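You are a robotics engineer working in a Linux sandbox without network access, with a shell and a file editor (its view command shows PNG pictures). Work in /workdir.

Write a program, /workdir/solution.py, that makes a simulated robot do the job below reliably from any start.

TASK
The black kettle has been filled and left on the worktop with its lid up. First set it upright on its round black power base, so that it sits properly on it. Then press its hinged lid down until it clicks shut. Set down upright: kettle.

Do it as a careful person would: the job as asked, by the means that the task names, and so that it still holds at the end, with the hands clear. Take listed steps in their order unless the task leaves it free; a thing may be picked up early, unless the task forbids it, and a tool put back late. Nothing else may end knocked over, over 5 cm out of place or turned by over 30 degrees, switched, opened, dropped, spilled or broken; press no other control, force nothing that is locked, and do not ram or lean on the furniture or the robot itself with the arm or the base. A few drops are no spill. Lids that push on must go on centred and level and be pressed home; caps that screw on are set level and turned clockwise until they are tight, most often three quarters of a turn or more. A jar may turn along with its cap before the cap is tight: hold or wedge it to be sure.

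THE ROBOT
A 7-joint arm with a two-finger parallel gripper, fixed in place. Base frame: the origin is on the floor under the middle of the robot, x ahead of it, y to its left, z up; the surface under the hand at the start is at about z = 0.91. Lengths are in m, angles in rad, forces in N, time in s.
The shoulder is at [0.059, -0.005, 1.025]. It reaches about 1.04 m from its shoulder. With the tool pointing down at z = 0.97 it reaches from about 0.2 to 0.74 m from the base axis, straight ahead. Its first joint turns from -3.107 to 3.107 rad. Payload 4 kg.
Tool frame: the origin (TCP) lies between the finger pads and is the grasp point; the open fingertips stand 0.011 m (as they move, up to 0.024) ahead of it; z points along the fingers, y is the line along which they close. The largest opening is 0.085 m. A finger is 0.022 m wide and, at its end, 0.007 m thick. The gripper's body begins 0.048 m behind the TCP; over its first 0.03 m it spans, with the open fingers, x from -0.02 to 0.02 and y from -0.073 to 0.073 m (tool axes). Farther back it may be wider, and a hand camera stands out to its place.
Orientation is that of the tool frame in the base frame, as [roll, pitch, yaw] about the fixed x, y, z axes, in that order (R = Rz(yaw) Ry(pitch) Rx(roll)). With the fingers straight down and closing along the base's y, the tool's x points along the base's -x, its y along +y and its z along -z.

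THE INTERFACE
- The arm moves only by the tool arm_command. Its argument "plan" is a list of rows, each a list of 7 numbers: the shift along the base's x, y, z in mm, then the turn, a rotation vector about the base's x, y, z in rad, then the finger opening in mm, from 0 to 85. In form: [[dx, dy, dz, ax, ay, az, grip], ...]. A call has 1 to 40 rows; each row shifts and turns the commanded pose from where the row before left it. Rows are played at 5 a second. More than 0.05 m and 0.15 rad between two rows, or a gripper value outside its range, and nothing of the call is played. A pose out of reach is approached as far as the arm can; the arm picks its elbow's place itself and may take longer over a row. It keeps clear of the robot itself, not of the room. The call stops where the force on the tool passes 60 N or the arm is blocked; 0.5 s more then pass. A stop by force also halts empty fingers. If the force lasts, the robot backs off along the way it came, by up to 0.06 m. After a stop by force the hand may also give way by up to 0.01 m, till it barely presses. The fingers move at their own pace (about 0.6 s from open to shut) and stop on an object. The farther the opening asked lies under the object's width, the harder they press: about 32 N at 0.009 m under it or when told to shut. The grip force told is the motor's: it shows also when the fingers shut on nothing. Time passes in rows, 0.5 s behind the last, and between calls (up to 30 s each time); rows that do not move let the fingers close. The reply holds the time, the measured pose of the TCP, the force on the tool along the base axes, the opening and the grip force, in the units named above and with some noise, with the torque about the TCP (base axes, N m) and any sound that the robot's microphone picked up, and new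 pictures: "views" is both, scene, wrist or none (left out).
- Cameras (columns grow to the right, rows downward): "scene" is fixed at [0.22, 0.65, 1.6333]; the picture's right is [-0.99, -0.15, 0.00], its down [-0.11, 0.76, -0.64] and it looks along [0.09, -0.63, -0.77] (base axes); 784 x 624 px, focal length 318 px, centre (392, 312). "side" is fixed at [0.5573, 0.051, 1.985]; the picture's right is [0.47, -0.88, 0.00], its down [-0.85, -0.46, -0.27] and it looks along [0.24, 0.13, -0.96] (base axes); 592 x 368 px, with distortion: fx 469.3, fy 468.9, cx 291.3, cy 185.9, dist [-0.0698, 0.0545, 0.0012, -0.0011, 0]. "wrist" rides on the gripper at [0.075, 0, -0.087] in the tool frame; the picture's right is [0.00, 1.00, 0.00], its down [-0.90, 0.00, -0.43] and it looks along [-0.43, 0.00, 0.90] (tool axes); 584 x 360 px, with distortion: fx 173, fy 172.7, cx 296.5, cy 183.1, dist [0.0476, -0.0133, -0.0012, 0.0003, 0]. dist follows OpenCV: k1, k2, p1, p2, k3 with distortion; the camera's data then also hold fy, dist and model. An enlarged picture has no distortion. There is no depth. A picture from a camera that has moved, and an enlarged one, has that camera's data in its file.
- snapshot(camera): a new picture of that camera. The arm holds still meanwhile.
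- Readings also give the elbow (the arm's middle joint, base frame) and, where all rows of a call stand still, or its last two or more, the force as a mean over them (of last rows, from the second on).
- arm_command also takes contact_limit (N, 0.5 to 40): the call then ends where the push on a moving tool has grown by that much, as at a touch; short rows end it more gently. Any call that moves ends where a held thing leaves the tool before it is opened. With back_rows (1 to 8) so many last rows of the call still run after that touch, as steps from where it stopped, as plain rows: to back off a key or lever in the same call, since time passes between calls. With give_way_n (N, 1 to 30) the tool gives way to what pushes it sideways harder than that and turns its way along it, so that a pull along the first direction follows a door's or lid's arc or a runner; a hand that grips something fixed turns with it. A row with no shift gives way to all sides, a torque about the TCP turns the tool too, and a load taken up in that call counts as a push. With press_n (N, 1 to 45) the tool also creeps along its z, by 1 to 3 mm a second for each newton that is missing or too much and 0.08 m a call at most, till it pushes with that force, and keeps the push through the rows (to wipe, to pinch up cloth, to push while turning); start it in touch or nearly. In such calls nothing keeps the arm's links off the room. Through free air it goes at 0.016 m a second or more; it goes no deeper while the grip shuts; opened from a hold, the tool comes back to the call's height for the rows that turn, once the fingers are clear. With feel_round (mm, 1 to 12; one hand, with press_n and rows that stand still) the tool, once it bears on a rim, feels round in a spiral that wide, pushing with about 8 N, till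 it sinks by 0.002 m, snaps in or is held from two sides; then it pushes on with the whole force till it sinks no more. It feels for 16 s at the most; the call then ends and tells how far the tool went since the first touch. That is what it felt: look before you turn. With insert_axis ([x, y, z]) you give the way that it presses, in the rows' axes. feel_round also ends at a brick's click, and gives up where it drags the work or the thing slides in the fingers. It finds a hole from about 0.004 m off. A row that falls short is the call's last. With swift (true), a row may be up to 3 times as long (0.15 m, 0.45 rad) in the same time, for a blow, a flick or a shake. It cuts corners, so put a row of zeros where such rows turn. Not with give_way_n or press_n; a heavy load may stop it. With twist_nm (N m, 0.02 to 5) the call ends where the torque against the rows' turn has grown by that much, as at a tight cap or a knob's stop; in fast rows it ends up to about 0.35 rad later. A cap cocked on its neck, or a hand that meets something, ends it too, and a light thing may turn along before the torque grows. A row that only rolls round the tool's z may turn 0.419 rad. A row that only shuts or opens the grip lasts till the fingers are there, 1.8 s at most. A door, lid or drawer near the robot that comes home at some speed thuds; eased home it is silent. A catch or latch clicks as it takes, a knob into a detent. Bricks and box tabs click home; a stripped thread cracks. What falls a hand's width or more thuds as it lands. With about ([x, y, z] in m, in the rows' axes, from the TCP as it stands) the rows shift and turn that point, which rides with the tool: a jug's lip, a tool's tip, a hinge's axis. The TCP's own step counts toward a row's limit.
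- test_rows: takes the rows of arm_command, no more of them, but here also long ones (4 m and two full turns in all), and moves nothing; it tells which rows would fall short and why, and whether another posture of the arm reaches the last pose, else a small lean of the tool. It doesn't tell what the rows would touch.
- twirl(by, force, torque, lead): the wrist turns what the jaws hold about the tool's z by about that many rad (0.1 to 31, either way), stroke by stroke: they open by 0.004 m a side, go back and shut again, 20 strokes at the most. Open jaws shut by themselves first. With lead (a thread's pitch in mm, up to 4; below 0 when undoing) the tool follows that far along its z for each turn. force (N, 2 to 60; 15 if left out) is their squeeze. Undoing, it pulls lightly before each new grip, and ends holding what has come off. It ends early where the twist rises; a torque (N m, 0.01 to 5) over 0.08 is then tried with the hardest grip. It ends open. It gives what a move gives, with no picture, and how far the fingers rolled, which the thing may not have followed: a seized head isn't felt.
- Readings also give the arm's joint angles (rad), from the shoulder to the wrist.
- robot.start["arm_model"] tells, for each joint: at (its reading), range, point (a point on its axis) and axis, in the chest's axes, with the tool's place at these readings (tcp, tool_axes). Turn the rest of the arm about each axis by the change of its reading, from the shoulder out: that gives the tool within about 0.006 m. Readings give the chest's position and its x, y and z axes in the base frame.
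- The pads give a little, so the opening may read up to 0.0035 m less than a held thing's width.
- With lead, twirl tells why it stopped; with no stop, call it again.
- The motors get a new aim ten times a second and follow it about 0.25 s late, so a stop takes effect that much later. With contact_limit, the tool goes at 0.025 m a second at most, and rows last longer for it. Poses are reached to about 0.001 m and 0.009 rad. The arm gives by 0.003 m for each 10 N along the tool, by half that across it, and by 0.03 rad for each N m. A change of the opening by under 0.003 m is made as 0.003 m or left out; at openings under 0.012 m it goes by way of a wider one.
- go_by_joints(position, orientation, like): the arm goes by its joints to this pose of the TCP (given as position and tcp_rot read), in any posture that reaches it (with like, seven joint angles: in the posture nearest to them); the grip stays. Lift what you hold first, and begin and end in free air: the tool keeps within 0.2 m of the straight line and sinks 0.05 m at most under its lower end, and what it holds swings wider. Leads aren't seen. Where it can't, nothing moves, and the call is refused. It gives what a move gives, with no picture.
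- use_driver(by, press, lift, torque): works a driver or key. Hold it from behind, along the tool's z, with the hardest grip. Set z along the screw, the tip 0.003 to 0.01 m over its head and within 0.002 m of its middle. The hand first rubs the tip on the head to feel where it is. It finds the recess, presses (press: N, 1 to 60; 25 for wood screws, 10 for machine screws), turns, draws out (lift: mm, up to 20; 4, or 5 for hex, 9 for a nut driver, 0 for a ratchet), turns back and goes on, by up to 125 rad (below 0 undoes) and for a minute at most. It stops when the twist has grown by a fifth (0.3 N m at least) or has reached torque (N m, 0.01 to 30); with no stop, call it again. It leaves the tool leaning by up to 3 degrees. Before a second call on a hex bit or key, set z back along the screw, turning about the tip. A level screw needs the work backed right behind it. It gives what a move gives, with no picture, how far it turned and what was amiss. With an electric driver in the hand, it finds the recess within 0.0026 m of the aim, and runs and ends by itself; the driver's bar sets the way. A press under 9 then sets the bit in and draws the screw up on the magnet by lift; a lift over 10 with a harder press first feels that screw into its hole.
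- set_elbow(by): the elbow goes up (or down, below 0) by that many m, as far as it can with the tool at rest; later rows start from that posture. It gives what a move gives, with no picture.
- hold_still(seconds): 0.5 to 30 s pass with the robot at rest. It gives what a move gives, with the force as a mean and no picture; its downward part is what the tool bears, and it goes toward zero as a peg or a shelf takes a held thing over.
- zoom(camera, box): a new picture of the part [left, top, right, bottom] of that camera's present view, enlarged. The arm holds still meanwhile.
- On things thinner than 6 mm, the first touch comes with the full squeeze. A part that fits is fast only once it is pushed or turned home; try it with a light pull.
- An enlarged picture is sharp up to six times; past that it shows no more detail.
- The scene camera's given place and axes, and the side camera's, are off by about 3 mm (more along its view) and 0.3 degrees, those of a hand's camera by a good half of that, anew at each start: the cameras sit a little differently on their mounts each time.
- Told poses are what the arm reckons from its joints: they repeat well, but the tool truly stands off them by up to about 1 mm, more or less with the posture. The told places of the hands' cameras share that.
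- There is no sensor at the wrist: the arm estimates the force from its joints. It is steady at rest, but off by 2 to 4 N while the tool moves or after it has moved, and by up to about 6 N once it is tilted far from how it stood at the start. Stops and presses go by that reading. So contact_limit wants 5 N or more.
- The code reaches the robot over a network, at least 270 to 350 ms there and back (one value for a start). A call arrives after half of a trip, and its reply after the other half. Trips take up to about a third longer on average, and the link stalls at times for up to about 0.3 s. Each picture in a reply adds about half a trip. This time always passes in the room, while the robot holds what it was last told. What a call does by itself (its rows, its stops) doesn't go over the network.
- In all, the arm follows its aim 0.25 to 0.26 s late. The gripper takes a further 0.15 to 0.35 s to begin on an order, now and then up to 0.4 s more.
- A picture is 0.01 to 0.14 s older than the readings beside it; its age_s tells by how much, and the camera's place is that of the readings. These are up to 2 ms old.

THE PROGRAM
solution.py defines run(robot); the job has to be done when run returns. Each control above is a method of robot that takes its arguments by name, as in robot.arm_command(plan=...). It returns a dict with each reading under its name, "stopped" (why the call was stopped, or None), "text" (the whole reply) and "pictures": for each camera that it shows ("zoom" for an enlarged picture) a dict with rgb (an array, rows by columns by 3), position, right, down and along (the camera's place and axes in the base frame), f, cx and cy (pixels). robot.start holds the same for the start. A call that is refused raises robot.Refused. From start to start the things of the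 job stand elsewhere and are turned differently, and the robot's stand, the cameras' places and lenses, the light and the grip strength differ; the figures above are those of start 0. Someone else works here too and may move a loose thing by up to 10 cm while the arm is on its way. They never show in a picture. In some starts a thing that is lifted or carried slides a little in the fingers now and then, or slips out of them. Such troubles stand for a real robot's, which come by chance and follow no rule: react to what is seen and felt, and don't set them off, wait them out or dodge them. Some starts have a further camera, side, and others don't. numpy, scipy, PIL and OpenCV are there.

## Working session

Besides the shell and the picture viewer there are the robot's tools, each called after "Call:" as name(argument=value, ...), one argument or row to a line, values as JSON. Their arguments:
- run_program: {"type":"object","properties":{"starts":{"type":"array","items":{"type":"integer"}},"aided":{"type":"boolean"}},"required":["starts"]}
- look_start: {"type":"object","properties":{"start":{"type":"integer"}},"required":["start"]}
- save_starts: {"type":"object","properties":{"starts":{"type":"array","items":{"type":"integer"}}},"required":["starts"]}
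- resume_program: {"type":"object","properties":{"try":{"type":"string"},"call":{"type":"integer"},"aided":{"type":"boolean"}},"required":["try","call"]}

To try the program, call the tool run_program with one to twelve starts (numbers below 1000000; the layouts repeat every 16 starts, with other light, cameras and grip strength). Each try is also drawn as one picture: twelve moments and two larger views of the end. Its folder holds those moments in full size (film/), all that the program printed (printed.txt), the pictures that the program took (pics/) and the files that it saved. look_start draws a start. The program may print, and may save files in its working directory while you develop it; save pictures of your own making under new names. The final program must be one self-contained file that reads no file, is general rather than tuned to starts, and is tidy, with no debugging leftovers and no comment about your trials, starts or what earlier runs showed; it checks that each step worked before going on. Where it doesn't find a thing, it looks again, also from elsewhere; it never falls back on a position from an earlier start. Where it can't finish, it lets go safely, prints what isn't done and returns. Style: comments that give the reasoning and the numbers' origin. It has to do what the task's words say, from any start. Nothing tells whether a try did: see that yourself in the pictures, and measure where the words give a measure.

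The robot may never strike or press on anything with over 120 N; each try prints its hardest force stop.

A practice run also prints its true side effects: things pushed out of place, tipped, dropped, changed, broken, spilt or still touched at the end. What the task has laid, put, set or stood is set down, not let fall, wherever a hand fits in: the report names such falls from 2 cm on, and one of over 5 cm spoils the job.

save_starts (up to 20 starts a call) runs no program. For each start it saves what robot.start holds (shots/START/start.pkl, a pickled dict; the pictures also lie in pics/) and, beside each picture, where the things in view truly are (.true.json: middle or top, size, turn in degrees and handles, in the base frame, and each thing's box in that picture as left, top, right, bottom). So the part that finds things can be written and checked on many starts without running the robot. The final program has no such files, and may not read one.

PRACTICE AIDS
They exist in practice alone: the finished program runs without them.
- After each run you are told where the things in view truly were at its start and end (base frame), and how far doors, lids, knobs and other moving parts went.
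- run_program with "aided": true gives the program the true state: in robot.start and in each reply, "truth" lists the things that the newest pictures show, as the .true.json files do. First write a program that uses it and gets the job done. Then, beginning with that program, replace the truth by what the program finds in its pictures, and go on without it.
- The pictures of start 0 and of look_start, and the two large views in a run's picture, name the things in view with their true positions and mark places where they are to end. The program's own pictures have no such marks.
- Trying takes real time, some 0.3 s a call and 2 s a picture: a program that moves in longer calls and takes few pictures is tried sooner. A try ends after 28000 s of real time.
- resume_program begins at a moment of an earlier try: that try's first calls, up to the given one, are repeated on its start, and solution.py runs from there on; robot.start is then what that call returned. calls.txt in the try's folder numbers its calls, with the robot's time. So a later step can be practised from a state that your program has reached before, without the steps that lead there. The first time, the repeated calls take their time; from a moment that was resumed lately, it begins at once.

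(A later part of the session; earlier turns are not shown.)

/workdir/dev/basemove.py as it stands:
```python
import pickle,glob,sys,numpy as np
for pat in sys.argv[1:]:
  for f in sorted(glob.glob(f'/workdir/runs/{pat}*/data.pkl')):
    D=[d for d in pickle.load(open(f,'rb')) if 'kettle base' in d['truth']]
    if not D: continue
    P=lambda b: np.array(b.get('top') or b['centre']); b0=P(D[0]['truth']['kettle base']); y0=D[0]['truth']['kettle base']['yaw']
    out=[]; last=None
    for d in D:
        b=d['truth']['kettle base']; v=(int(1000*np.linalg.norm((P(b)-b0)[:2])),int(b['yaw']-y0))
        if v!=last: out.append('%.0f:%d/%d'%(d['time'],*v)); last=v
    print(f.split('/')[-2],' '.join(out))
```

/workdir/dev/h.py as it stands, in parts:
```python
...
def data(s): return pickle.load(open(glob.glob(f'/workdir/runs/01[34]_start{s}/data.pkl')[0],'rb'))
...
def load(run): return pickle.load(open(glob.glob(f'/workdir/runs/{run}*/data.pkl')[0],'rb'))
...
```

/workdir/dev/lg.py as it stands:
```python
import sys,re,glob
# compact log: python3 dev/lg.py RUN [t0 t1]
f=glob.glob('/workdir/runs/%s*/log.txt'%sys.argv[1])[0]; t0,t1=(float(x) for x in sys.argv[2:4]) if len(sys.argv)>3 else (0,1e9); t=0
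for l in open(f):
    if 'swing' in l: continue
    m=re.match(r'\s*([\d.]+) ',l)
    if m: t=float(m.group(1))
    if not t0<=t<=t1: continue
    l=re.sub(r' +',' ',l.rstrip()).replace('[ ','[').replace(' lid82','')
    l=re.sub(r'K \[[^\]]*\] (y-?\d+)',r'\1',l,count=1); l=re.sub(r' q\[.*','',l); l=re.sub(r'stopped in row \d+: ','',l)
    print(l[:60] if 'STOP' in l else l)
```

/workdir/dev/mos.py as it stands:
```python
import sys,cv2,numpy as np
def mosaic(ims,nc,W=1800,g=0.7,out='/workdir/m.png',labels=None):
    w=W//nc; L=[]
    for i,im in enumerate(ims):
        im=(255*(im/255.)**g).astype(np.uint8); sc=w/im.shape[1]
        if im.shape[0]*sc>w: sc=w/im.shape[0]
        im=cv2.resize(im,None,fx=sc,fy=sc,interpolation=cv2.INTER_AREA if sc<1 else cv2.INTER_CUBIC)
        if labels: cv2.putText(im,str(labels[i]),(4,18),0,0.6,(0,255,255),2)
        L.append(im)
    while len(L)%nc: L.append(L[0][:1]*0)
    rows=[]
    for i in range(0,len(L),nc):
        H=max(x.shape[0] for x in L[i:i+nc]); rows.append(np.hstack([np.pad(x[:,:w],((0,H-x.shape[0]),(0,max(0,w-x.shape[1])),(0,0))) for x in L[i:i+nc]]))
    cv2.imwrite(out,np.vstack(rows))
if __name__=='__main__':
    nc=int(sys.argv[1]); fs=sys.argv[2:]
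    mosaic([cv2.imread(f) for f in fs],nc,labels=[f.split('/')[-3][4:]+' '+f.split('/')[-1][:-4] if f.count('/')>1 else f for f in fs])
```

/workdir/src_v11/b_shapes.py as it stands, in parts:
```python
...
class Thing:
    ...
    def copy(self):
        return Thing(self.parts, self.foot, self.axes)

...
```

```bash
cd /workdir; cat src/e_arm.py; sed -n 265,305p src/f_job.py
```

```text
# ----------------------------------------------------------------------------------------------------------------------
# The arm. A pose is a pair: the TCP and the tool's axes as the columns of a matrix.
# ----------------------------------------------------------------------------------------------------------------------

# Free moves keep the hand in the layer of air above the open lid (1.23 when the kettle is on its base) and under the
# cooker hood (1.535, from 0.38 off the robot's axis) and the wall cupboards (1.43, from 0.62 off it).
FLOOR = 1.24
CEILING = (0.34, 0.38, 0.54, 0.60), (1.70, 1.52, 1.52, 1.41)  # distances from the axis, and the height allowed there
HIGH = 1.28  # the TCP's height in that layer


def aim(azimuth, pitch, roll=0.0):
    """Tool axes for fingers that point along the azimuth and down by the pitch, with the camera on top."""
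    forward = level(azimuth) * np.cos(pitch) - UP * np.sin(pitch)
    across = level(azimuth - np.pi / 2)
    return np.column_stack([np.cross(across, forward), across, forward]) @ turn(roll * UP)


def backed(pose, by=0.09):
    """The pose drawn back, level, from where the fingers point."""
    return pose[0] - by * level(bearing(pose[1][:, 2])), pose[1]


class Arm:
    """Moves, readings and pictures."""

    def __init__(self, robot):
        self.robot, self.reading, self.model = robot, robot.start, robot.start['arm_model']
        self.grip = 85  # the opening last asked for, in mm
        self.clicked = False  # whether a click has been heard
        self.chest = np.array(robot.start['chest position'])
        shoulder, elbow, wrist = np.array(self.model['point'])[[1, 3, 5]]
        self.shoulder = shoulder + self.chest
        self.upper, self.fore, self.hand = np.linalg.norm(np.diff([shoulder, elbow, wrist, self.model['tcp']], axis=0),
                                                          axis=1)
        self.bulk = np.vstack([*hand_parts(0.085), 0.055 * BALL - self.hand * UP])  # the hand and the wrist joint
        self.cameras = {name: View(robot.start['pictures'][name]) for name in ('wrist', 'scene')}
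        self.wrist_eye = (self.cameras['wrist'].eye - self.tcp) @ self.axes
        self.wrist_axes = self.cameras['wrist'].axes @ self.axes
        # The scene camera is said to be off by 0.3 degrees and 3 mm, together 0.007 rad at its distance.
        self.scene_skew, self.scene_error = np.zeros(2), 0.007

    @property
    def tcp(self):
        return np.array(self.reading['position'])

    @property
    def axes(self):
        return Rotation.from_euler('xyz', self.reading['tcp_rot']).as_matrix()

    @property
    def gap(self):
        return self.reading['finger_gap']

    def at(self, tcp, axes):
        return np.linalg.norm(self.tcp - tcp) < 0.02 and np.linalg.norm(turn_between(self.axes, axes)) < 0.1

    def call(self, control, **arguments):
        reply = getattr(self.robot, control)(**arguments)
        self.reading = {**self.reading, **reply}
        self.clicked |= any(line.startswith('heard') and 'click' in line for line in reply['text'].splitlines())
        return reply

    def forward(self, joints):
        """The pose for these joint angles, or the poses for many sets of them."""
        tcp, axes = np.array(self.model['tcp']), np.array(self.model['tool_axes']).T
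        for i in reversed(range(7)):
            point = self.model['point'][i]
            step = turn(np.multiply.outer(joints[..., i] - self.model['at'][i], self.model['axis'][i]))
            tcp, axes = point + (step @ (tcp - point)[..., None])[..., 0], step @ axes
        return tcp + self.chest, axes

    def posture(self, tcp, axes, elbow_out=0.0):
        """Joint angles for a pose, with the elbow on top or swung aside by an angle; None if it is out of reach."""
        reach = tcp - self.hand * axes[:, 2] - self.shoulder
        length = np.linalg.norm(reach)
        if not 0.262 < length < self.upper + self.fore - 0.008:  # short of the elbow's stop, and of full stretch
            return None
        elbow = np.arccos((length ** 2 - self.upper ** 2 - self.fore ** 2) / (2 * self.upper * self.fore))
        lean = np.arccos(reach[2] / length) - np.arcsin(self.fore * np.sin(elbow) / length)
        upper = turn(elbow_out * reach / length) @ turn(bearing(reach) * UP) @ turn([0, lean, 0])
        shoulder = Rotation.from_matrix(upper).as_euler('ZYZ') * [1, 1, -1] if elbow_out else (bearing(reach), lean, 0)
        rest = turn([0, -elbow, 0]) @ upper.T @ axes @ turn(np.pi * UP)
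        wrists = [(np.arctan2(-s * rest[1, 2], s * rest[0, 2]), s * np.arccos(np.clip(rest[2, 2], -1, 1)),
                   np.arctan2(-s * rest[2, 1], -s * rest[2, 0])) for s in (1, -1)]
        wrist = min(wrists, key=lambda w: w[0] ** 2 + w[2] ** 2)  # of the two, the less twisted
        return np.r_[shoulder, elbow, wrist] if abs(wrist[1]) < 1.8 else None  # the wrist bends to 2.04

    def reaches(self, *poses):
        return all(self.posture(*pose) is not None for pose in poses)

    def in_reach(self, poses):
        """The first poses of a path, as far as the arm can follow them, and back off, without a leap of its joints."""
        reached, last = [], None
        for pose in poses:
            joints = self.posture(*pose)
            if joints is None or not self.reaches(backed(pose)) or reached and abs(joints - last).max() > 0.6:
                break
            reached, last = [*reached, pose], joints
        return reached

    def move(self, *poses, speed=0.15, grip=None, rest=1, **guard):
        """Goes straight through the poses and stands still for some rows. False if the arm was stopped."""
        self.grip = self.grip if grip is None else grip
        rows, tcp, axes = [], self.tcp, self.axes
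        for next_tcp, next_axes in poses:
            shift, spin = next_tcp - tcp, turn_between(axes, next_axes)
            # Five rows a second; at the top speed a row is 0.03 m or 0.12 rad, within the 0.05 and 0.15 allowed.
            count = int(max(np.linalg.norm(shift), np.linalg.norm(spin) / 4) / (speed / 5)) + 1
            rows += [[*(1000 * shift / count).tolist(), *(spin / count).tolist(), self.grip]] * count
            tcp, axes = next_tcp, next_axes
        rows += [[0, 0, 0, 0, 0, 0, self.grip]] * rest
        replies = (self.call('arm_command', plan=rows[i:i + 40], **guard) for i in range(0, len(rows), 40))
        return not any(reply['stopped'] for reply in replies)

    def shift(self, by, **how):
        return self.move((self.tcp + by, self.axes), **how)

        self.move(grip=opening, rest=6)  # the fingers begin up to 0.75 s late and need up to 0.6 s

    def keep_elbow(self, angle):
        """Swings the elbow back to this angle right of the top, if it has drifted up or down by more than 2 cm.
        Within 28 degrees of the top it is left alone: there a small step down is a wide swing, which jolts the hand."""
        along = unit(self.tcp - self.hand * self.axes[:, 2] - self.shoulder)  # to the wrist; it is nearly level
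        elbow = self.reading['elbow'] - self.shoulder
        spoke = elbow - along * (elbow @ along)
        rise = np.linalg.norm(spoke) * np.cos(angle) - spoke[2]
        if unit(spoke) @ unit(np.cross(along, UP)) > np.sin(deg(28)) and abs(rise) > 0.02:
            self.call('set_elbow', by=rise)

    def intrusion(self, tcp, axes):
        """How far the hand sticks out of the free layer, for one pose or many."""
        points = tcp[..., None, :] + self.bulk @ np.swapaxes(axes, -1, -2)
        height = points[..., 2]
        return np.maximum(FLOOR - height, height - np.interp(apart(points, 0), *CEILING)).max(-1).clip(0)

    def detour(self, goal):
        """The postures to pass on the way to the goal's, as few as keep the hand in the free layer; [] if none do."""
        start = np.array(self.reading['joint angles'])
        low, high = np.array(self.model['range']).T
        allowed = self.intrusion(*self.forward(np.array([start, goal]))).max() + 0.005

        def stops(bends):
            line = np.linspace(start, goal, len(bends) // 7 + 2)[1:-1]
            return np.vstack([start, np.clip(line + bends.reshape(-1, 7), low + 0.05, high - 0.05), goal])

        def intrusions(bends):
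            way = stops(bends)
            return self.intrusion(*self.forward(np.linspace(way[:-1], way[1:], 9).reshape(-1, 7)))

        for count in range(4):
            bends = np.zeros(7 * count)
            if count:  # bending the way by a radian costs as much as 5 mm of intrusion
                bends = least_squares(lambda b: np.r_[intrusions(b), 0.005 * b], bends, max_nfev=25).x
            if intrusions(bends).max() < allowed:
                return stops(bends)[1:]
        return []

    def swing(self, tcp, axes, elbow_out=0.0):
        """Goes to a pose by the joints, so as to arrive in a known posture. False if it isn't there afterwards."""
        goal = self.posture(tcp, axes, elbow_out)
        way = [] if goal is None else self.detour(goal)
        with suppress(self.robot.Refused):
            for count, joints in enumerate(way, 1):
                position, orientation = (tcp, axes) if count == len(way) else self.forward(joints)
                if self.call('go_by_joints', position=position.tolist(), like=joints.tolist(),
                             orientation=Rotation.from_matrix(orientation).as_euler('xyz').tolist())['stopped']:
                    break
        return self.at(tcp, axes)

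    def view(self, camera, around=None, radius=0.0):
        """A list with a new view, whole or enlarged to a ball round a point; empty if that ball isn't in sight."""
        lens = self.cameras[camera]
        if camera == 'wrist':
            lens.eye, lens.axes = self.tcp + self.axes @ self.wrist_eye, self.wrist_axes @ self.axes.T
        if around is None:
            picture = self.call('snapshot', camera=camera)['pictures'][camera]
        else:
            pixels = lens.project(around + radius * BALL)
            low, high = np.clip([pixels.min(0), pixels.max(0)], 0, lens.rgb.shape[1::-1])
            if (high - low).min() < 20:
                return []
            picture = self.call('zoom', camera=camera, box=[int(x) for x in (*low, *high)])['pictures']['zoom']
        parts = [part @ self.axes.T + self.tcp for part in hand_parts(self.gap)]
        if camera == 'wrist':
            return [View(picture, 0.005, parts[:5])]  # its mount is better but nearer; it sees the fingers and palm
        joints = [self.tcp - self.hand * self.axes[:, 2], np.array(self.reading['elbow']), self.shoulder]
        parts += [np.vstack([a + 0.065 * BALL, b + 0.065 * BALL]) for a, b in zip(joints, joints[1:])]  # the links
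        view = View(picture, self.scene_error, parts)
        view.centre += view.f * self.scene_skew
        return [view]

    def views(self, around=None, radius=0.0):
        return self.view('wrist', around, radius) + self.view('scene', around, radius)
            return upright(pivot + 0.02 * level(kettle.yaw + angle), kettle.yaw + angle, kettle.foot[2] - TOP)

        angles = np.arange(0, 2 * np.pi, deg(5)) - (kettle.yaw - bearing(kettle.foot)) % (2 * np.pi)
        margin = ndimage.distance_transform_edt([self.liftable(swung(angle)) for angle in angles])
        if not margin.any():
            raise Unfinished('the kettle stands out of reach')
        goal = min(angles[margin >= min(5, margin.max())], key=abs)  # 25 degrees inside what can be lifted
        way = [swung(angle) for angle in np.linspace(0, goal, int(abs(goal) / deg(8)) + 2)]
        plans = []
        for side, pitch in product(deg(np.arange(-90, 101, 10)), deg([25, 40, 50])):
            axes = turn([0, -BAR_LEAN, 0]) @ aim(np.pi + side, pitch)
            grasp = GRIP_POINT - 0.006 * axes[:, 2], axes
            poses = self.arm.in_reach(place.pose(grasp) for place in way)
            if len(poses) > 1:
                # Turn far, with fingers that point away from the robot and keep clear of the kettle's body.
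                short = abs(goal) * (len(way) - len(poses)) / (len(way) - 1)
                askew = max(abs(wrap(bearing(axes[:, 2]) - bearing(kettle.foot))) for _, axes in poses)
                cost = 3 * short + askew + 2 * max(0, abs(side) - deg(70)) + abs(pitch - deg(40))
                plans.append((cost, grasp, way[1:len(poses)]))
        if not plans:
            raise Unfinished('the handle points where the arm cannot reach it')
        return min(plans, key=lambda plan: plan[0])[1:]

    def swivel(self):
        """Pinches the bar, which a gap of its own width confirms, and drags the kettle round by it."""
        arm, kettle = self.arm, self.kettle
        grasp, way = self.plan_swivel()
        self.log('swivel', np.degrees(wrap(way[-1].yaw - kettle.yaw)))
        planned = kettle.foot
        if not self.approach(grasp, 42):  # 10 mm to spare on either side of the 22 mm bar
            return
        arm.set_grip(15)
        if abs(arm.gap - 2 * BAR) < 0.005:
            poses = [place.pose(grasp) for place in way]
            arm.move(*[(tcp + kettle.foot - planned, axes) for tcp, axes in poses], speed=0.1)
            kettle.foot, kettle.axes = way[-1].foot, way[-1].axes  # where the next look begins
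        self.log('swivelled')
        arm.set_grip(42)
        self.withdraw()

    # Setting the kettle on its base
```

```bash
cd /workdir; python3 dev/lg.py 073_start333 | head -90; python3 dev/basemove.py 073 070 071
```

```text
 12.5 survey y157 ln[-0. -0.] s0.31 B s0.32 k-b[-181 308 0] | eK[-1 -5 0] ey0.0 eB[2 -4] T k-b[-178 309 0] ln[0. 0.2] by52 | F[0 -2 2] g85.1/0
 17.4 find 0.51 0.41 0.44
 17.4 kettle y158 ln[0. -0.] s0.51 B s0.32 k-b[-180 308 0] | eK[0 -4 0] ey0.8 eB[2 -4] T k-b[-178 309 0] ln[0. 0.2] by52 | F[0 -3 2] g85.1/0
 22.4 base y158 ln[0. -0.] s0.51 B s0.65 k-b[-176 308 0] | eK[0 -4 0] ey0.8 eB[-1 -3] T k-b[-178 309 0] ln[0. 0.2] by52 | F[0 -1 1] g85.1/0
 22.4 route [-100.0, 190.0, 140.0] [-13.0, 68.0, 140.0] [21.0, 31.0, 140.0] 1.0 0.0
 44.2 ready y157 ln[0. 0.] s0.59 B s0.65 k-b[-175 310 0] | eK[1 -2 0] ey-0.1 eB[-1 -3] T k-b[-178 309 0] ln[0. 0.2] by52 | F[0 1 6] g47.2/0
 55.0 hold y157 ln[0.8 0.8] s0.44 B s0.54 k-b[-178 309 2] | eK[1 5 -2] ey2.0 eB[3 0] T k-b[-176 304 3] ln[2.5 -0.2] by52 n109 | F[0 0 3] g41.9/18
 59.6 hold y158 ln[3.7 1.5] s0.56 B s0.53 k-b[-175 308 45] | eK[2 2 -1] ey0.6 eB[4 0] T k-b[-173 306 45] ln[3.7 0.1] by52 n109 | F[-1 1 -10] g41.9/19
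 elbow 0.03 [-1. 1. -1.4 1.7 0. 0.6 1.8] [-1. 1. -1.4 1.7 0. 0.6 1.8] dz 0.0 tcp [0.1 0.1 0. ] 62.6
 66.4 hold y152 ln[0.4 0.1] s0.50 B s0.53 k-b[-142 258 38] | eK[2 1 -1] ey1.0 eB[4 0] T k-b[-140 258 39] ln[0.4 -0.5] by52 n109 | F[-2 2 -10] g42.2/20
 71.1 hold y146 ln[-0.4 0.4] s0.48 B s0.53 k-b[-126 223 37] | eK[2 2 -2] ey0.5 eB[4 0] T k-b[-124 221 39] ln[-0. -0.6] by52 n109 | F[0 1 -9] g42.2/20
 75.0 hold y141 ln[-0.4 0.5] s0.48 B s0.52 k-b[-106 190 37] | eK[2 2 -2] ey0.9 eB[4 0] T k-b[-104 188 39] ln[0.1 -0.5] by52 n109 | F[0 2 -9] g42.2/20
 78.7 hold y142 ln[0.1 0.3] s0.49 B s0.53 k-b[-92 177 27] | eK[3 3 -3] ey0.8 eB[4 0] T k-b[-92 174 29] ln[0.7 -1.1] by52 n109 | F[-1 2 -8] g42.2/20
 82.0 hold y140 ln[-0.2 -0.2] s0.51 B s0.52 k-b[-84 157 28] | eK[1 -1 -1] ey-0.6 eB[3 0] T k-b[-81 158 29] ln[0.4 -1.2] by52 n109 | F[-1 1 -9] g42.2/21
 86.2 hold y141 ln[0.5 0.7] s0.53 B s0.50 k-b[-70 145 28] | eK[1 -1 0] ey-1.4 eB[4 0] T k-b[-67 145 28] ln[0.8 -1.1] by52 n100 | F[-1 2 -9] g42.2/21
 89.6 hold y142 ln[0. -0.3] s0.50 B s0.52 k-b[-59 131 26] | eK[0 -2 -1] ey-1.1 eB[4 0] T k-b[-55 132 27] ln[0.1 -1.2] by52 n93 | F[0 1 -8] g42.2/21
 93.0 hold y142 ln[-0.2 -0.8] s0.52 B s0.54 k-b[-47 115 27] | eK[-1 -2 -1] ey-0.6 eB[3 0] T k-b[-43 117 28] ln[0.1 -0.8] by52 n84 | F[-1 1 -10] g42.2/21
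 96.4 hold y142 ln[0.2 0.6] s0.49 B s0.46 k-b[-35 101 25] | eK[1 1 -2] ey0.7 eB[3 0] T k-b[-32 100 27] ln[0.4 -0.1] by52 n73 | F[-1 1 -10] g42.2/21
100.5 hold y141 ln[-0.3 -2.1] s0.51 B s0.46 k-b[-27 81 28] | eK[-1 -1 -2] ey0.5 eB[3 0] T k-b[-23 82 30] ln[0.1 -1.2] by52 n65 | F[0 2 -10] g42.2/22
104.1 hold y139 ln[-0.4 -1. ] s0.55 B s0.41 k-b[-17 66 27] | eK[-2 -2 -1] ey0.6 eB[3 0] T k-b[-12 68 28] ln[-0.1 0.6] by52 n51 | F[0 0 -9] g42.2/21
107.5 hold y139 ln[0.1 -0.2] s0.55 B s0.40 k-b[-6 53 27] | eK[-2 -2 -1] ey0.3 eB[3 0] T k-b[-1 55 28] ln[0.5 1.1] by52 n40 | F[-1 0 -9] g42.9/21
111.7 hold y141 ln[-0.3 -0.1] s0.54 B s0.38 k-b[9 43 26] | eK[-3 -2 -2] ey0.2 eB[3 0] T k-b[15 46 28] ln[0.2 1.4] by52 n26 | F[0 2 -9] g42.9/21
 elbow 0.02 [-0.8 1.2 -1.2 0.8 0.1 1.1 1.8] [-0.8 1.2 -1.2 0.8 0.1 1.1 1.8] dz 0.001 tcp [0.1 -0.1 0.7] 114.6
117.6 hold y140 ln[0.6 -0.1] s0.57 B s0.33 k-b[24 28 26] | eK[-4 -6 0] ey-1.3 eB[0 1] T k-b[28 35 25] ln[0.2 1.7] by52 n16 | F[0 3 -10] g42.9/22
121.2 hold y135 ln[0.6 0.5] s0.57 B s0.38 k-b[20 26 32] | eK[-6 -8 0] ey-2.3 eB[3 0] T k-b[29 33 33] ln[0.7 2.8] by52 n35 | F[0 2 -10] g42.2/21
125.0 hold y127 ln[0.4 0. ] s0.29 B s0.38 k-b[13 19 29] | eK[-20 -18 -1] ey-7.7 eB[3 0] T k-b[36 37 30] ln[0.8 5.3] by52 n35 | F[-1 3 -10] g42.2/21
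128.7 hold y131 ln[1.1 1.9] s0.52 B s0.31 k-b[31 28 29] | eK[-5 -4 0] ey-1.3 eB[3 0] T k-b[39 32 29] ln[1.3 3.4] by52 n56 | F[-2 4 -10] g41.9/19
 STOP the held thing left the tool; the commanded pose is no
133.3 lost y112 ln[-0.9 0.2] s0.52 B s0.31 k-b[3 7 31] | eK[-36 -20 6] ey-20.5 eB[2 0] T k-b[41 27 25] ln[3.7 2.4] by53 | F[-2 -2 3] g40.3/5
133.3 down y112 ln[-0.9 0.2] s0.52 B s0.31 k-b[3 7 31] | eK[-36 -20 6] ey-20.5 eB[2 0] T k-b[41 27 25] ln[3.7 2.4] by53 | F[-2 -2 3] g40.3/5
150.6 find 0.26 0.26 0.28
160.6 find 0.43 0.58 0.26
160.6 kettle y134 ln[2.9 1.4] s0.43 B s0.31 k-b[33 24 24] | eK[-7 -3 -1] ey1.2 eB[2 0] T k-b[42 27 25] ln[3.5 3.2] by53 | F[-2 -4 1] g48.8/0
166.0 base y132 ln[3.1 2.8] s0.55 B s0.44 k-b[37 26 25] | eK[-3 -2 -1] ey-1.3 eB[1 -1] T k-b[42 27 25] ln[3.5 3.2] by53 | F[-1 -2 -2] g48.8/0
166.0 route [-101.0, 190.0, 136.0] [-13.0, 68.0, 136.0] [21.0, 31.0, 136.0] 1.0 0.0
196.8 ready y133 ln[3.6 3.2] s0.52 B s0.44 k-b[40 27 25] | eK[0 -1 0] ey0.0 eB[1 -1] T k-b[42 27 25] ln[3.5 3.2] by53 | F[-2 -1 6] g48.8/0
209.3 hold y136 ln[2.1 3.6] s0.43 B s0.42 k-b[42 36 21] | eK[7 9 -6] ey5.6 eB[3 0] T k-b[38 26 27] ln[3.6 4. ] by53 n35 | F[-1 2 -10] g43.2/21
212.7 hold y135 ln[-0.9 -0.1] s0.42 B s0.34 k-b[40 35 22] | eK[5 11 -8] ey6.6 eB[3 0] T k-b[38 24 29] ln[2.3 2.3] by53 n42 | F[-2 3 -9] g42.9/17
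217.7 hold y136 ln[5.2 1.6] s0.46 B s0.47 k-b[9 73 69] | eK[4 3 -4] ey3.2 eB[4 0] T k-b[8 69 73] ln[5.6 2.9] by53 n69 | F[0 1 -10] g43.2/20
221.9 hold y135 ln[0.3 0.4] s0.52 B s0.48 k-b[10 71 44] | eK[0 0 -1] ey0.7 eB[4 0] T k-b[13 72 45] ln[0.6 1.8] by53 n65 | F[1 0 -9] g43.2/20
227.5 hold y137 ln[0.2 -0.2] s0.48 B s0.52 k-b[-37 120 38] | eK[4 0 -1] ey1.9 eB[4 0] T k-b[-36 120 39] ln[0.1 1.1] by53 n90 | F[0 0 -9] g43.2/21
232.1 hold y138 ln[0.6 -0.7] s0.53 B s0.53 k-b[-73 163 34] | eK[7 3 -6] ey4.6 eB[4 0] T k-b[-77 160 40] ln[0.5 1.2] by53 n109 | F[0 0 -9] g43.2/20
236.8 hold y136 ln[-0.3 -0.3] s0.56 B s0.53 k-b[-106 190 37] | eK[7 5 -7] ey5.1 eB[4 0] T k-b[-109 185 44] ln[-0.2 1.4] by53 n109 | F[0 -1 -10] g43.2/20
 STOP the force on the tool changed by as much as was asked;
244.2 down y136 ln[0.3 -0.7] s0.56 B s0.53 k-b[-106 188 -6] | eK[8 4 -7] ey5.0 eB[4 0] T k-b[-109 184 1] ln[0.5 1.3] by53 | F[1 1 -4] g43.2/20
261.2 find 0.42 0.31 0.42
261.2 kettle y131 ln[0. -0.] s0.42 B s0.53 k-b[-113 183 0] | eK[2 0 0] ey-0.0 eB[4 0] T k-b[-110 183 0] ln[0.1 0.1] by53 | F[0 -2 3] g46.5/0
265.9 base y131 ln[0. -0.] s0.42 B s0.58 k-b[-110 184 0] | eK[2 0 0] ey-0.0 eB[1 -1] T k-b[-110 183 0] ln[0.1 0.1] by53 | F[-1 -2 0] g46.5/0
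265.9 route [-101.0, 190.0, 135.0] [-13.0, 68.0, 135.0] [21.0, 31.0, 135.0] 1.0 0.0
287.0 ready y131 ln[0. 0.] s0.54 B s0.58 k-b[-109 184 0] | eK[3 0 0] ey0.8 eB[1 -1] T k-b[-110 183 0] ln[0.1 0.1] by53 | F[-1 -1 4] g46.5/0
298.7 hold y131 ln[-0.6 1.3] s0.49 B s0.53 k-b[-113 184 0] | eK[5 6 -2] ey2.6 eB[6 0] T k-b[-112 178 2] ln[1.6 0.1] by53 n109 | F[-1 0 2] g42.9/18
303.3 hold y134 ln[2.4 1. ] s0.47 B s0.51 k-b[-106 186 42] | eK[7 5 -3] ey3.6 eB[6 0] T k-b[-107 181 45] ln[2.9 0.5] by53 n109 | F[0 -2 -11] g42.9/20
306.7 hold y137 ln[0.8 0.2] s0.54 B s0.53 k-b[-102 189 38] | eK[7 6 -3] ey3.6 eB[6 0] T k-b[-103 183 42] ln[1.4 -0.2] by53 n109 | F[0 0 -10] g42.9/20
 elbow 0.02 [-1. 0.9 -1.3 1.6 0.3 0.4 1.3] [-1. 0.9 -1.3 1.6 0.3 0.4 1.3] dz -0.001 tcp [0.1 0.2 -0.1] 309.6
312.0 hold y135 ln[0.4 0.3] s0.53 B s0.49 k-b[-94 170 28] | eK[5 1 -1] ey1.3 eB[6 1] T k-b[-93 170 29] ln[-0.1 -0.5] by53 n109 | F[-1 -1 -9] g42.9/20
 elbow 0.024 [-1. 1. -1.3 1.6 0.3 0.4 1.3] [-1. 1. -1.3 1.6 0.3 0.4 1.3] dz -0.001 tcp [0. 0.1 -0.2] 315.0
317.2 hold y136 ln[0.8 0.4] s0.53 B s0.50 k-b[-78 158 28] | eK[5 -1 0] ey0.2 eB[6 0] T k-b[-77 159 28] ln[-0.4 -0.2] by53 n109 | F[-1 0 -10] g42.9/20
 elbow 0.038 [-0.9 1.1 -1.4 1.5 0.4 0.6 1.4] [-0.9 1.1 -1.4 1.5 0.4 0.6 1.4] dz -0.0 tcp [0. 0. 0.] 320.4
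322.6 hold y137 ln[-0.2 0.1] s0.52 B s0.49 k-b[-68 145 27] | eK[4 -1 0] ey0.1 eB[6 0] T k-b[-66 146 27] ln[-1.3 -0.8] by53 n100 | F[-1 0 -9] g42.9/20
 elbow 0.041 [-0.9 1.1 -1.4 1.4 0.3 0.6 1.4] [-0.9 1.1 -1.4 1.4 0.4 0.6 1.4] dz 0.0 tcp [0.1 0. 0. ] 325.9
328.1 hold y138 ln[-0.5 0.3] s0.50 B s0.51 k-b[-56 132 26] | eK[3 0 0] ey0.6 eB[6 0] T k-b[-53 131 27] ln[-0.9 -0.4] by53 n93 | F[0 0 -9] g42.9/19
 elbow 0.043 [-0.9 1.1 -1.4 1.3 0.4 0.7 1.4] [-0.9 1.1 -1.4 1.3 0.4 0.7 1.4] dz 0.0 tcp [0.1 0.1 0. ] 331.4
333.6 hold y138 ln[-0.2 0.3] s0.49 B s0.51 k-b[-44 117 27] | eK[3 2 -1] ey0.8 eB[6 0] T k-b[-42 115 28] ln[-0.1 -0.6] by53 n87 | F[-1 1 -9] g42.9/20
 elbow 0.041 [-0.9 1.1 -1.3 1.3 0.4 0.7 1.4] [-0.9 1.1 -1.3 1.3 0.4 0.7 1.4] dz 0.0 tcp [0. 0.1 0. ] 336.7
338.9 hold y137 ln[-0.1 0.3] s0.49 B s0.50 k-b[-34 101 26] | eK[4 1 -1] ey1.3 eB[5 0] T k-b[-32 99 27] ln[-0.4 -0.1] by53 n80 | F[0 1 -8] g42.9/21
 elbow 0.04 [-0.9 1.1 -1.3 1.2 0.4 0.7 1.4] [-0.9 1.1 -1.3 1.2 0.4 0.7 1.4] dz 0.001 tcp [0. 0.1 -0.1] 342.1
345.0 hold y135 ln[-0.1 -1.5] s0.51 B s0.46 k-b[-27 81 29] | eK[0 -1 0] ey0.4 eB[6 0] T k-b[-21 82 29] ln[0.1 -0.4] by53 n72 | F[0 0 -10] g42.9/20
 elbow 0.038 [-0.9 1.1 -1.3 1.2 0.4 0.7 1.4] [-0.9 1.1 -1.3 1.2 0.4 0.7 1.4] dz 0.0 tcp [0.1 0. 0. ] 348.2
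350.4 hold y136 ln[-0.3 -0.7] s0.52 B s0.46 k-b[-14 68 25] | eK[1 -2 1] ey0.6 eB[5 0] T k-b[-9 70 25] ln[-0.4 0.7] by53 n60 | F[0 0 -10] g42.9/21
 elbow 0.045 [-0.9 1.2 -1.3 1.1 0.4 0.8 1.5] [-0.9 1.2 -1.3 1.1 0.4 0.8 1.5] dz 0.001 tcp [0. 0.1 -0.1] 353.7
355.9 hold y134 ln[0.1 0.2] s0.55 B s0.44 k-b[-4 54 27] | eK[1 0 0] ey0.7 eB[5 0] T k-b[1 54 27] ln[0.3 1.2] by53 n53 | F[-1 2 -9] g42.9/21
 elbow 0.046 [-0.9 1.2 -1.3 1.1 0.4 0.8 1.5] [-0.9 1.2 -1.3 1.1 0.4 0.8 1.5] dz 0.0 tcp [0. 0. 0.] 359.2
362.2 hold y136 ln[-0.1 0.4] s0.55 B s0.40 k-b[11 44 27] | eK[1 -1 0] ey0.3 eB[5 0] T k-b[15 46 27] ln[-0.1 1.3] by53 n41 | F[0 1 -10] g42.9/21
 elbow 0.047 [-0.8 1.2 -1.4 0.9 0.3 0.9 1.6] [-0.8 1.2 -1.4 0.9 0.3 0.9 1.6] dz 0.0 tcp [0. -0.1 0.1] 365.5
367.7 hold y137 ln[-0. 0.2] s0.59 B s0.42 k-b[23 34 28] | eK[1 -1 1] ey0.3 eB[5 0] T k-b[27 34 27] ln[0.1 1. ] by53 n36 | F[-1 1 -10] g42.9/21
 elbow 0.044 [-0.8 1.2 -1.4 0.8 0.4 1. 1.6] [-0.8 1.2 -1.4 0.8 0.4 1. 1.6] dz 0.0 tcp [0.1 0. 0. ] 371.0
373.4 hold y132 ln[0.9 0.8] s0.54 B s0.36 k-b[23 30 30] | eK[-5 -7 2] ey-2.1 eB[5 -1] T k-b[34 36 28] ln[0.8 3. ] by53 n46 | F[-1 2 -10] g43.2/21
 elbow 0.037 [-0.8 1.2 -1.3 1. 0.4 0.8 1.4] [-0.8 1.2 -1.3 1. 0.4 0.8 1.4] dz 0.0 tcp [0. 0. -0.1] 376.6
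379.4 hold y122 ln[-0.4 1. ] s0.31 B s0.38 k-b[13 22 26] | eK[-22 -15 -1] ey-9.2 eB[6 0] T k-b[41 37 27] ln[1.1 4.3] by53 n57 | F[-1 2 -10] g42.2/18
383.1 hold y127 ln[1.5 1.5] s0.52 B s0.41 k-b[33 27 28] | eK[-5 -4 2] ey-1.5 eB[6 0] T k-b[44 32 26] ln[1.6 3.2] by53 n70 | F[-3 3 -10] g41.9/18
 STOP the held thing left the tool; the commanded pose is no
388.8 lost y108 ln[-2.1 -0.3] s0.52 B s0.41 k-b[2 8 29] | eK[-42 -24 6] ey-26.3 eB[5 0] T k-b[49 31 23] ln[0.5 -1. ] by54 | F[-1 -3 1] g39.9/2
388.8 down y108 ln[-2.1 -0.3] s0.52 B s0.41 k-b[2 8 29] | eK[-42 -24 6] ey-26.3 eB[5 0] T k-b[49 31 23] ln[0.5 -1. ] by54 | F[-1 -3 1] g39.9/2
403.5 find 0.25 0.21 0.22
413.8 find 0.45 0.53 0.25
413.8 kettle y132 ln[-0.6 -0.3] s0.45 B s0.41 k-b[43 29 23] | eK[-1 -4 0] ey-1.3 eB[5 0] T k-b[49 33 23] ln[0.1 -0. ] by54 | F[-2 -4 -1] g46.9/0
418.6 base y132 ln[-0.2 -0.1] s0.53 B s0.47 k-b[45 32 23] | eK[-1 -2 0] ey-1.0 eB[3 -1] T k-b[49 33 23] ln[0.1 -0. ] by54 | F[-1 -3 -2] g46.9/0
418.6 route [-101.0, 190.0, 136.0] [-13.0, 68.0, 136.0] [21.0, 31.0, 136.0] 1.0 0.0
447.2 ready y134 ln[0. 0.1] s0.53 B s0.47 k-b[46 33 23] | eK[0 -1 0] ey0.1 eB[3 -1] T k-b[49 33 23] ln[0.1 -0. ] by54 | F[0 1 4] g46.9/0
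459.5 hold y133 ln[-2.1 -0.6] s0.35 B s0.37 k-b[41 37 19] | eK[-13 -6 -5] ey-3.3 eB[3 -1] T k-b[58 42 24] ln[1.1 3.1] by54 n42 | F[0 0 -1] g43.2/20
073_start125 13:0/0 148:1/1 155:3/3 182:4/3
073_start317 13:0/0 141:1/1 144:3/3 161:4/3
073_start318 13:0/0
073_start333 12:0/0 151:1/1 404:2/2 626:2/3 796:3/2 802:4/2 935:21/18 1204:20/18Traceback (most recent call last):
  File "/workdir/dev/lg.py", line 11, in <module>
    print(l[:60] if 'STOP' in l else l)
    ~~~~~^^^^^^^^^^^^^^^^^^^^^^^^^^^^^^
BrokenPipeError: [Errno 32] Broken pipe
```

```bash
cd /workdir; python3 dev/lg.py 073_start317 | grep -v '^ *[0-9.]* ~base' | head -70
```

```text
 13.3 survey y159 ln[-0. -0.] s0.34 B s0.34 k-b[-179 309 0] | eK[1 -1 0] ey1.9 eB[3 0] T k-b[-178 309 0] ln[0. 0.2] by52 | F[0 2 0] g85.2/0
 18.0 find 0.48 0.27 0.43
 18.0 kettle y158 ln[0. -0.] s0.48 B s0.34 k-b[-181 308 0] | eK[-1 -1 0] ey0.9 eB[3 0] T k-b[-178 309 0] ln[0. 0.2] by52 | F[0 1 2] g85.2/0
 23.2 base y158 ln[0. -0.] s0.48 B s0.69 k-b[-178 307 0] | eK[-1 -1 0] ey0.9 eB[-1 1] T k-b[-178 309 0] ln[0. 0.2] by52 | F[1 2 1] g85.2/0
 23.2 route [-101.0, 190.0, 136.0] [-13.0, 68.0, 136.0] [21.0, 31.0, 136.0] 1.0 0.0
 46.1 ready y158 ln[0. -0.] s0.52 B s0.69 k-b[-177 308 0] | eK[0 0 0] ey0.6 eB[-1 1] T k-b[-178 309 0] ln[0. 0.2] by52 | F[1 0 -1] g47.2/0
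 56.2 hold y157 ln[1. 1.4] s0.56 B s0.47 k-b[-178 308 0] | eK[2 4 -1] ey1.4 eB[2 3] T k-b[-179 307 2] ln[1.3 0.7] by52 n101 | F[0 4 0] g44.5/20
 61.6 hold y159 ln[1.6 1.1] s0.52 B s0.44 k-b[-176 310 39] | eK[2 4 -2] ey1.7 eB[2 3] T k-b[-176 309 41] ln[1.8 0.2] by52 n101 | F[2 0 -13] g44.5/21
 elbow 0.03 [-1. 1. -1.4 1.7 0. 0.6 1.8] [-1. 1. -1.4 1.7 0. 0.6 1.8] dz 0.001 tcp [0. 0.1 0. ] 64.5
 67.5 hold y151 ln[0.1 0.2] s0.44 B s0.52 k-b[-149 265 39] | eK[3 3 -1] ey1.3 eB[3 3] T k-b[-149 265 40] ln[0.2 -0.7] by52 n101 | F[1 3 -15] g44.5/21
 71.9 hold y142 ln[-0.3 0.5] s0.45 B s0.51 k-b[-123 219 39] | eK[1 2 -2] ey0.8 eB[3 3] T k-b[-122 220 40] ln[0.5 -0.6] by52 n101 | F[0 0 -14] g44.5/21
 75.8 hold y137 ln[-0.1 0.3] s0.45 B s0.51 k-b[-104 188 38] | eK[1 3 -1] ey0.7 eB[3 4] T k-b[-103 189 39] ln[0.8 -0.9] by52 n101 | F[0 1 -14] g44.5/21
 79.4 hold y137 ln[-0.1 0.4] s0.44 B s0.50 k-b[-91 175 26] | eK[3 3 -1] ey1.1 eB[3 4] T k-b[-92 175 27] ln[0.5 -1.2] by52 n101 | F[0 2 -14] g44.5/20
 82.8 hold y137 ln[-0.2 0.1] s0.44 B s0.45 k-b[-81 158 26] | eK[4 4 -2] ey1.3 eB[3 4] T k-b[-82 158 28] ln[0.6 -1.7] by52 n101 | F[1 1 -15] g44.5/21
 86.2 hold y136 ln[0.2 -0.1] s0.47 B s0.47 k-b[-70 143 28] | eK[1 3 -2] ey0.4 eB[2 4] T k-b[-69 144 30] ln[1.1 -1.5] by52 n92 | F[1 2 -13] g44.5/21
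 89.6 hold y137 ln[0.1 -0.1] s0.48 B s0.47 k-b[-57 129 27] | eK[2 3 -1] ey0.5 eB[2 3] T k-b[-57 130 29] ln[0.9 -1.4] by52 n85 | F[-1 0 -13] g44.5/21
 93.7 hold y137 ln[0. 0.2] s0.46 B s0.47 k-b[-44 115 27] | eK[1 2 -1] ey0.6 eB[2 4] T k-b[-43 117 28] ln[0.6 -0.5] by52 n80 | F[0 3 -13] g44.5/22
 97.1 hold y137 ln[-0. 0.4] s0.40 B s0.45 k-b[-35 100 27] | eK[1 3 -1] ey1.2 eB[2 4] T k-b[-34 100 28] ln[0.8 -0.6] by52 n75 | F[2 2 -13] g44.5/21
100.5 hold y137 ln[0.4 -1.6] s0.48 B s0.44 k-b[-24 83 26] | eK[3 2 -1] ey2.0 eB[2 3] T k-b[-25 84 27] ln[0.1 -1.2] by52 n71 | F[1 1 -15] g44.5/21
104.0 hold y134 ln[-0.1 -0.3] s0.49 B s0.45 k-b[-16 66 27] | eK[1 2 -1] ey1.2 eB[2 4] T k-b[-16 68 29] ln[-0.1 -0.1] by52 n61 | F[0 3 -14] g44.5/21
108.1 hold y134 ln[0.3 -0.3] s0.47 B s0.45 k-b[-5 53 29] | eK[0 0 0] ey0.9 eB[2 4] T k-b[-3 56 29] ln[0.1 -0. ] by52 n53 | F[2 2 -13] g44.5/20
111.6 hold y134 ln[-0.3 0.3] s0.50 B s0.41 k-b[8 43 27] | eK[-1 0 0] ey-0.3 eB[2 4] T k-b[10 46 27] ln[-0.1 0.3] by52 n46 | F[0 3 -14] g44.5/21
114.9 hold y135 ln[0.2 -0.4] s0.49 B s0.37 k-b[20 28 27] | eK[-2 -3 1] ey-1.3 eB[2 4] T k-b[24 35 26] ln[0.1 0. ] by52 n38 | F[0 3 -13] g44.5/21
118.5 hold y133 ln[0.2 1. ] s0.51 B s0.35 k-b[25 32 27] | eK[-1 -1 0] ey0.5 eB[2 4] T k-b[28 36 27] ln[0.1 2.1] by52 n44 | F[0 3 -14] g44.5/21
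122.7 hold y123 ln[0.2 1.7] s0.50 B s0.36 k-b[15 18 27] | eK[-4 -2 0] ey-0.7 eB[5 6] T k-b[24 26 26] ln[0.2 2.8] by52 n56 | F[0 2 -13] g44.5/21
126.5 hold y120 ln[0. 2.6] s0.47 B s0.37 k-b[19 18 26] | eK[-1 1 -1] ey0.0 eB[5 5] T k-b[25 22 27] ln[0.4 2.8] by52 n66 | F[2 3 -11] g44.5/21
 elbow -0.041 [-0.7 0.9 -0.8 1.2 0. 0.3 1.3] [-0.7 0.9 -0.8 1.2 0. 0.3 1.3] dz 0.0 tcp [-0.1 0. 0. ] 130.4
133.7 hold y113 ln[0.1 2.6] s0.50 B s0.44 k-b[13 8 23] | eK[-2 2 -1] ey-0.7 eB[7 7] T k-b[21 14 23] ln[0.6 2.2] by52 n66 | F[1 4 -13] g44.5/20
138.1 hold y109 ln[-0.1 -0.7] s0.46 B s0.36 k-b[10 1 24] | eK[-4 3 -1] ey-0.2 eB[8 6] T k-b[21 5 24] ln[2. -0.1] by52 n65 | F[1 3 -9] g43.2/19
141.3 hold y112 ln[0. -1.8] s0.46 B s0.39 k-b[5 3 25] | eK[-7 1 0] ey-1.0 eB[6 5] T k-b[17 7 24] ln[1.9 0. ] by53 n65 | F[1 4 -12] g42.8/18
144.2 hold y115 ln[-1.8 -4.8] s0.34 B s0.41 k-b[-2 4 22] | eK[6 -3 -3] ey-0.3 eB[6 5] T k-b[-2 13 26] ln[-3.8 -6.9] by55 n65 | F[-1 4 -9] g43.6/20
 STOP the force on the tool changed by as much as was asked;
148.1 down y115 ln[0.4 -3.4] s0.34 B s0.41 k-b[1 0 19] | eK[5 -1 -4] ey-0.8 eB[6 6] T k-b[2 8 23] ln[-0.8 -6.2] by55 | F[0 3 -8] g42.4/16
160.6 find 0.46 0.51 0.41
160.6 kettle y110 ln[-0.2 -0.3] s0.46 B s0.41 k-b[-10 1 17] | eK[-4 1 1] ey-1.0 eB[6 6] T k-b[-1 7 16] ln[-0. 0.1] by55 | F[0 1 -2] g46.0/0
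172.2 base y109 ln[-0.2 -0.3] s0.48 B s0.46 k-b[-6 6 15] | eK[-2 1 -1] ey-1.2 eB[3 2] T k-b[-1 7 16] ln[-0. 0.1] by55 | F[-1 2 0] g46.0/0
194.2 ready y112 ln[-0.1 -0.6] s0.51 B s0.46 k-b[-10 4 17] | eK[-6 0 1] ey1.7 eB[3 2] T k-b[-1 7 16] ln[-0. 0.1] by55 | F[3 3 1] g0.0/32
202.2 pushed y112 ln[-0.1 -0.6] s0.51 B s0.46 k-b[-10 4 17] | eK[-6 1 1] ey1.8 eB[3 2] T k-b[-1 6 16] ln[0. 0.1] by55 lid3 | F[0 1 0] g0.0/31
 STOP the force on the tool changed by as much as was asked;
 heard: click 210.7
210.7 press 10.0 -3.09 [4.7, -0.1, 9.1] 1.0
224.6 find 0.35 0.06 0.5
224.6 kettle y109 ln[0.1 -0.6] s0.50 B s0.46 k-b[-11 4 17] | eK[-7 1 1] ey-2.0 eB[3 2] T k-b[-1 5 16] ln[0.3 0. ] by55 lid-0 | F[1 1 0] g0.0/31
233.7 base y109 ln[0.2 -1. ] s0.52 B s0.39 k-b[-9 4 16] | eK[-6 1 0] ey-2.0 eB[2 3] T k-b[-1 5 16] ln[0.3 0. ] by55 lid-0 | F[1 2 1] g0.0/32
```

```bash
cd /workdir; python3 - <<'E'
import pickle,glob,sys,numpy as np
sys.path.insert(0,'dev')
from mos import *
D=pickle.load(open('runs/073_start333/data.pkl','rb'))
for k,v in D[3]['truth'].items(): print(k,{a:b for a,b in v.items() if a!='box'})
ims=[];lab=[]
for d in D:
    if 110<d['time']<130 and d['cam']=='wrist':
        ims.append(d['pic']['rgb'][...,::-1].copy()); lab.append('%.0f'%d['time'])
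print(len(ims))
sc=[d for d in D if d['cam']=='scene' and 116<d['time']<130]
for d in sc: ims.append(d['pic']['rgb'][...,::-1].copy()); lab.append('%.0f'%d['time'])
mosaic(ims[-7:-1],3,W=1800,g=0.55,labels=lab[-7:-1])
E
ls runs/073_start333 runs/073_start333/film
```

```text
kettle {'name': 'kettle', 'centre': [0.68, 0.1, 1.008], 'size': [0.219, 0.156, 0.196], 'yaw': 157.0, 'tilt': 0, 'foot_top_z': [0.91, 1.106], 'handles': [[0.593, 0.136, 1.023]]}
kettle base {'name': 'kettle base', 'top': [0.887, -0.221, 0.927], 'size': [0.02, 0.02], 'yaw': 52.0}
kettle lid {'name': 'kettle lid', 'centre': [0.659, 0.108, 1.166], 'handles': [[0.64, 0.116, 1.186]], 'moves': 'turns', 'axis': [-0.39, -0.92, 0.0], 'pivot': [0.652, 0.111, 1.109], 'now': 81.9, 'shut_open': [0.0, 82.0]}
hob power key {'name': 'hob power key', 'centre': [0.367, -0.063, 0.916], 'handles': [[0.367, -0.063, 0.918]], 'moves': 'slides', 'axis': [0.0, 0.0, -1.0], 'now': -0.0, 'shut_open': [0.0, 0.002]}
hob minus key {'name': 'hob minus key', 'centre': [0.339, -0.091, 0.916], 'handles': [[0.339, -0.091, 0.918]], 'moves': 'slides', 'axis': [0.0, 0.0, -1.0], 'now': -0.0, 'shut_open': [0.0, 0.002]}
hob plus key {'name': 'hob plus key', 'centre': [0.31, -0.12, 0.916], 'handles': [[0.31, -0.12, 0.918]], 'moves': 'slides', 'axis': [0.0, 0.0, -1.0], 'now': -0.0, 'shut_open': [0.0, 0.002]}
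pan lid {'name': 'pan lid', 'centre': [0.438, -0.269, 1.021], 'size': [0.156, 0.156, 0.048], 'yaw': -135.0, 'tilt': 0, 'foot_top_z': [0.997, 1.045], 'handles': [[0.438, -0.269, 1.037]]}
hob one zone key {'name': 'hob one zone key', 'centre': [0.268, -0.162, 0.916], 'handles': [[0.268, -0.162, 0.918]], 'moves': 'slides', 'axis': [0.0, 0.0, -1.0], 'now': -0.0, 'shut_open': [0.0, 0.002]}
hob two zone key {'name': 'hob two zone key', 'centre': [0.24, -0.19, 0.916], 'handles': [[0.24, -0.19, 0.918]], 'moves': 'slides', 'axis': [0.0, 0.0, -1.0], 'now': -0.0, 'shut_open': [0.0, 0.002]}
hob three zone key {'name': 'hob three zone key', 'centre': [0.211, -0.218, 0.916], 'handles': [[0.211, -0.218, 0.918]], 'moves': 'slides', 'axis': [0.0, 0.0, -1.0], 'now': -0.0, 'shut_open': [0.0, 0.002]}
saucepan {'name': 'saucepan', 'centre': [0.422, -0.322, 0.967], 'size': [0.263, 0.152, 0.102], 'yaw': -107.0, 'tilt': 0, 'foot_top_z': [0.916, 1.018], 'handles': [[0.397, -0.405, 1.001]]}
5
runs/073_start333:
calls.txt
data.pkl
film
film.png
log.txt
pics
printed.txt
solution.py

runs/073_start333/film:
00_0s.png
01_55s.png
02_108s.png
03_167s.png
04_267s.png
05_419s.png
06_572s.png
07_716s.png
08_859s.png
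09_1023s.png
10_1214s.png
11_1374s.png
```

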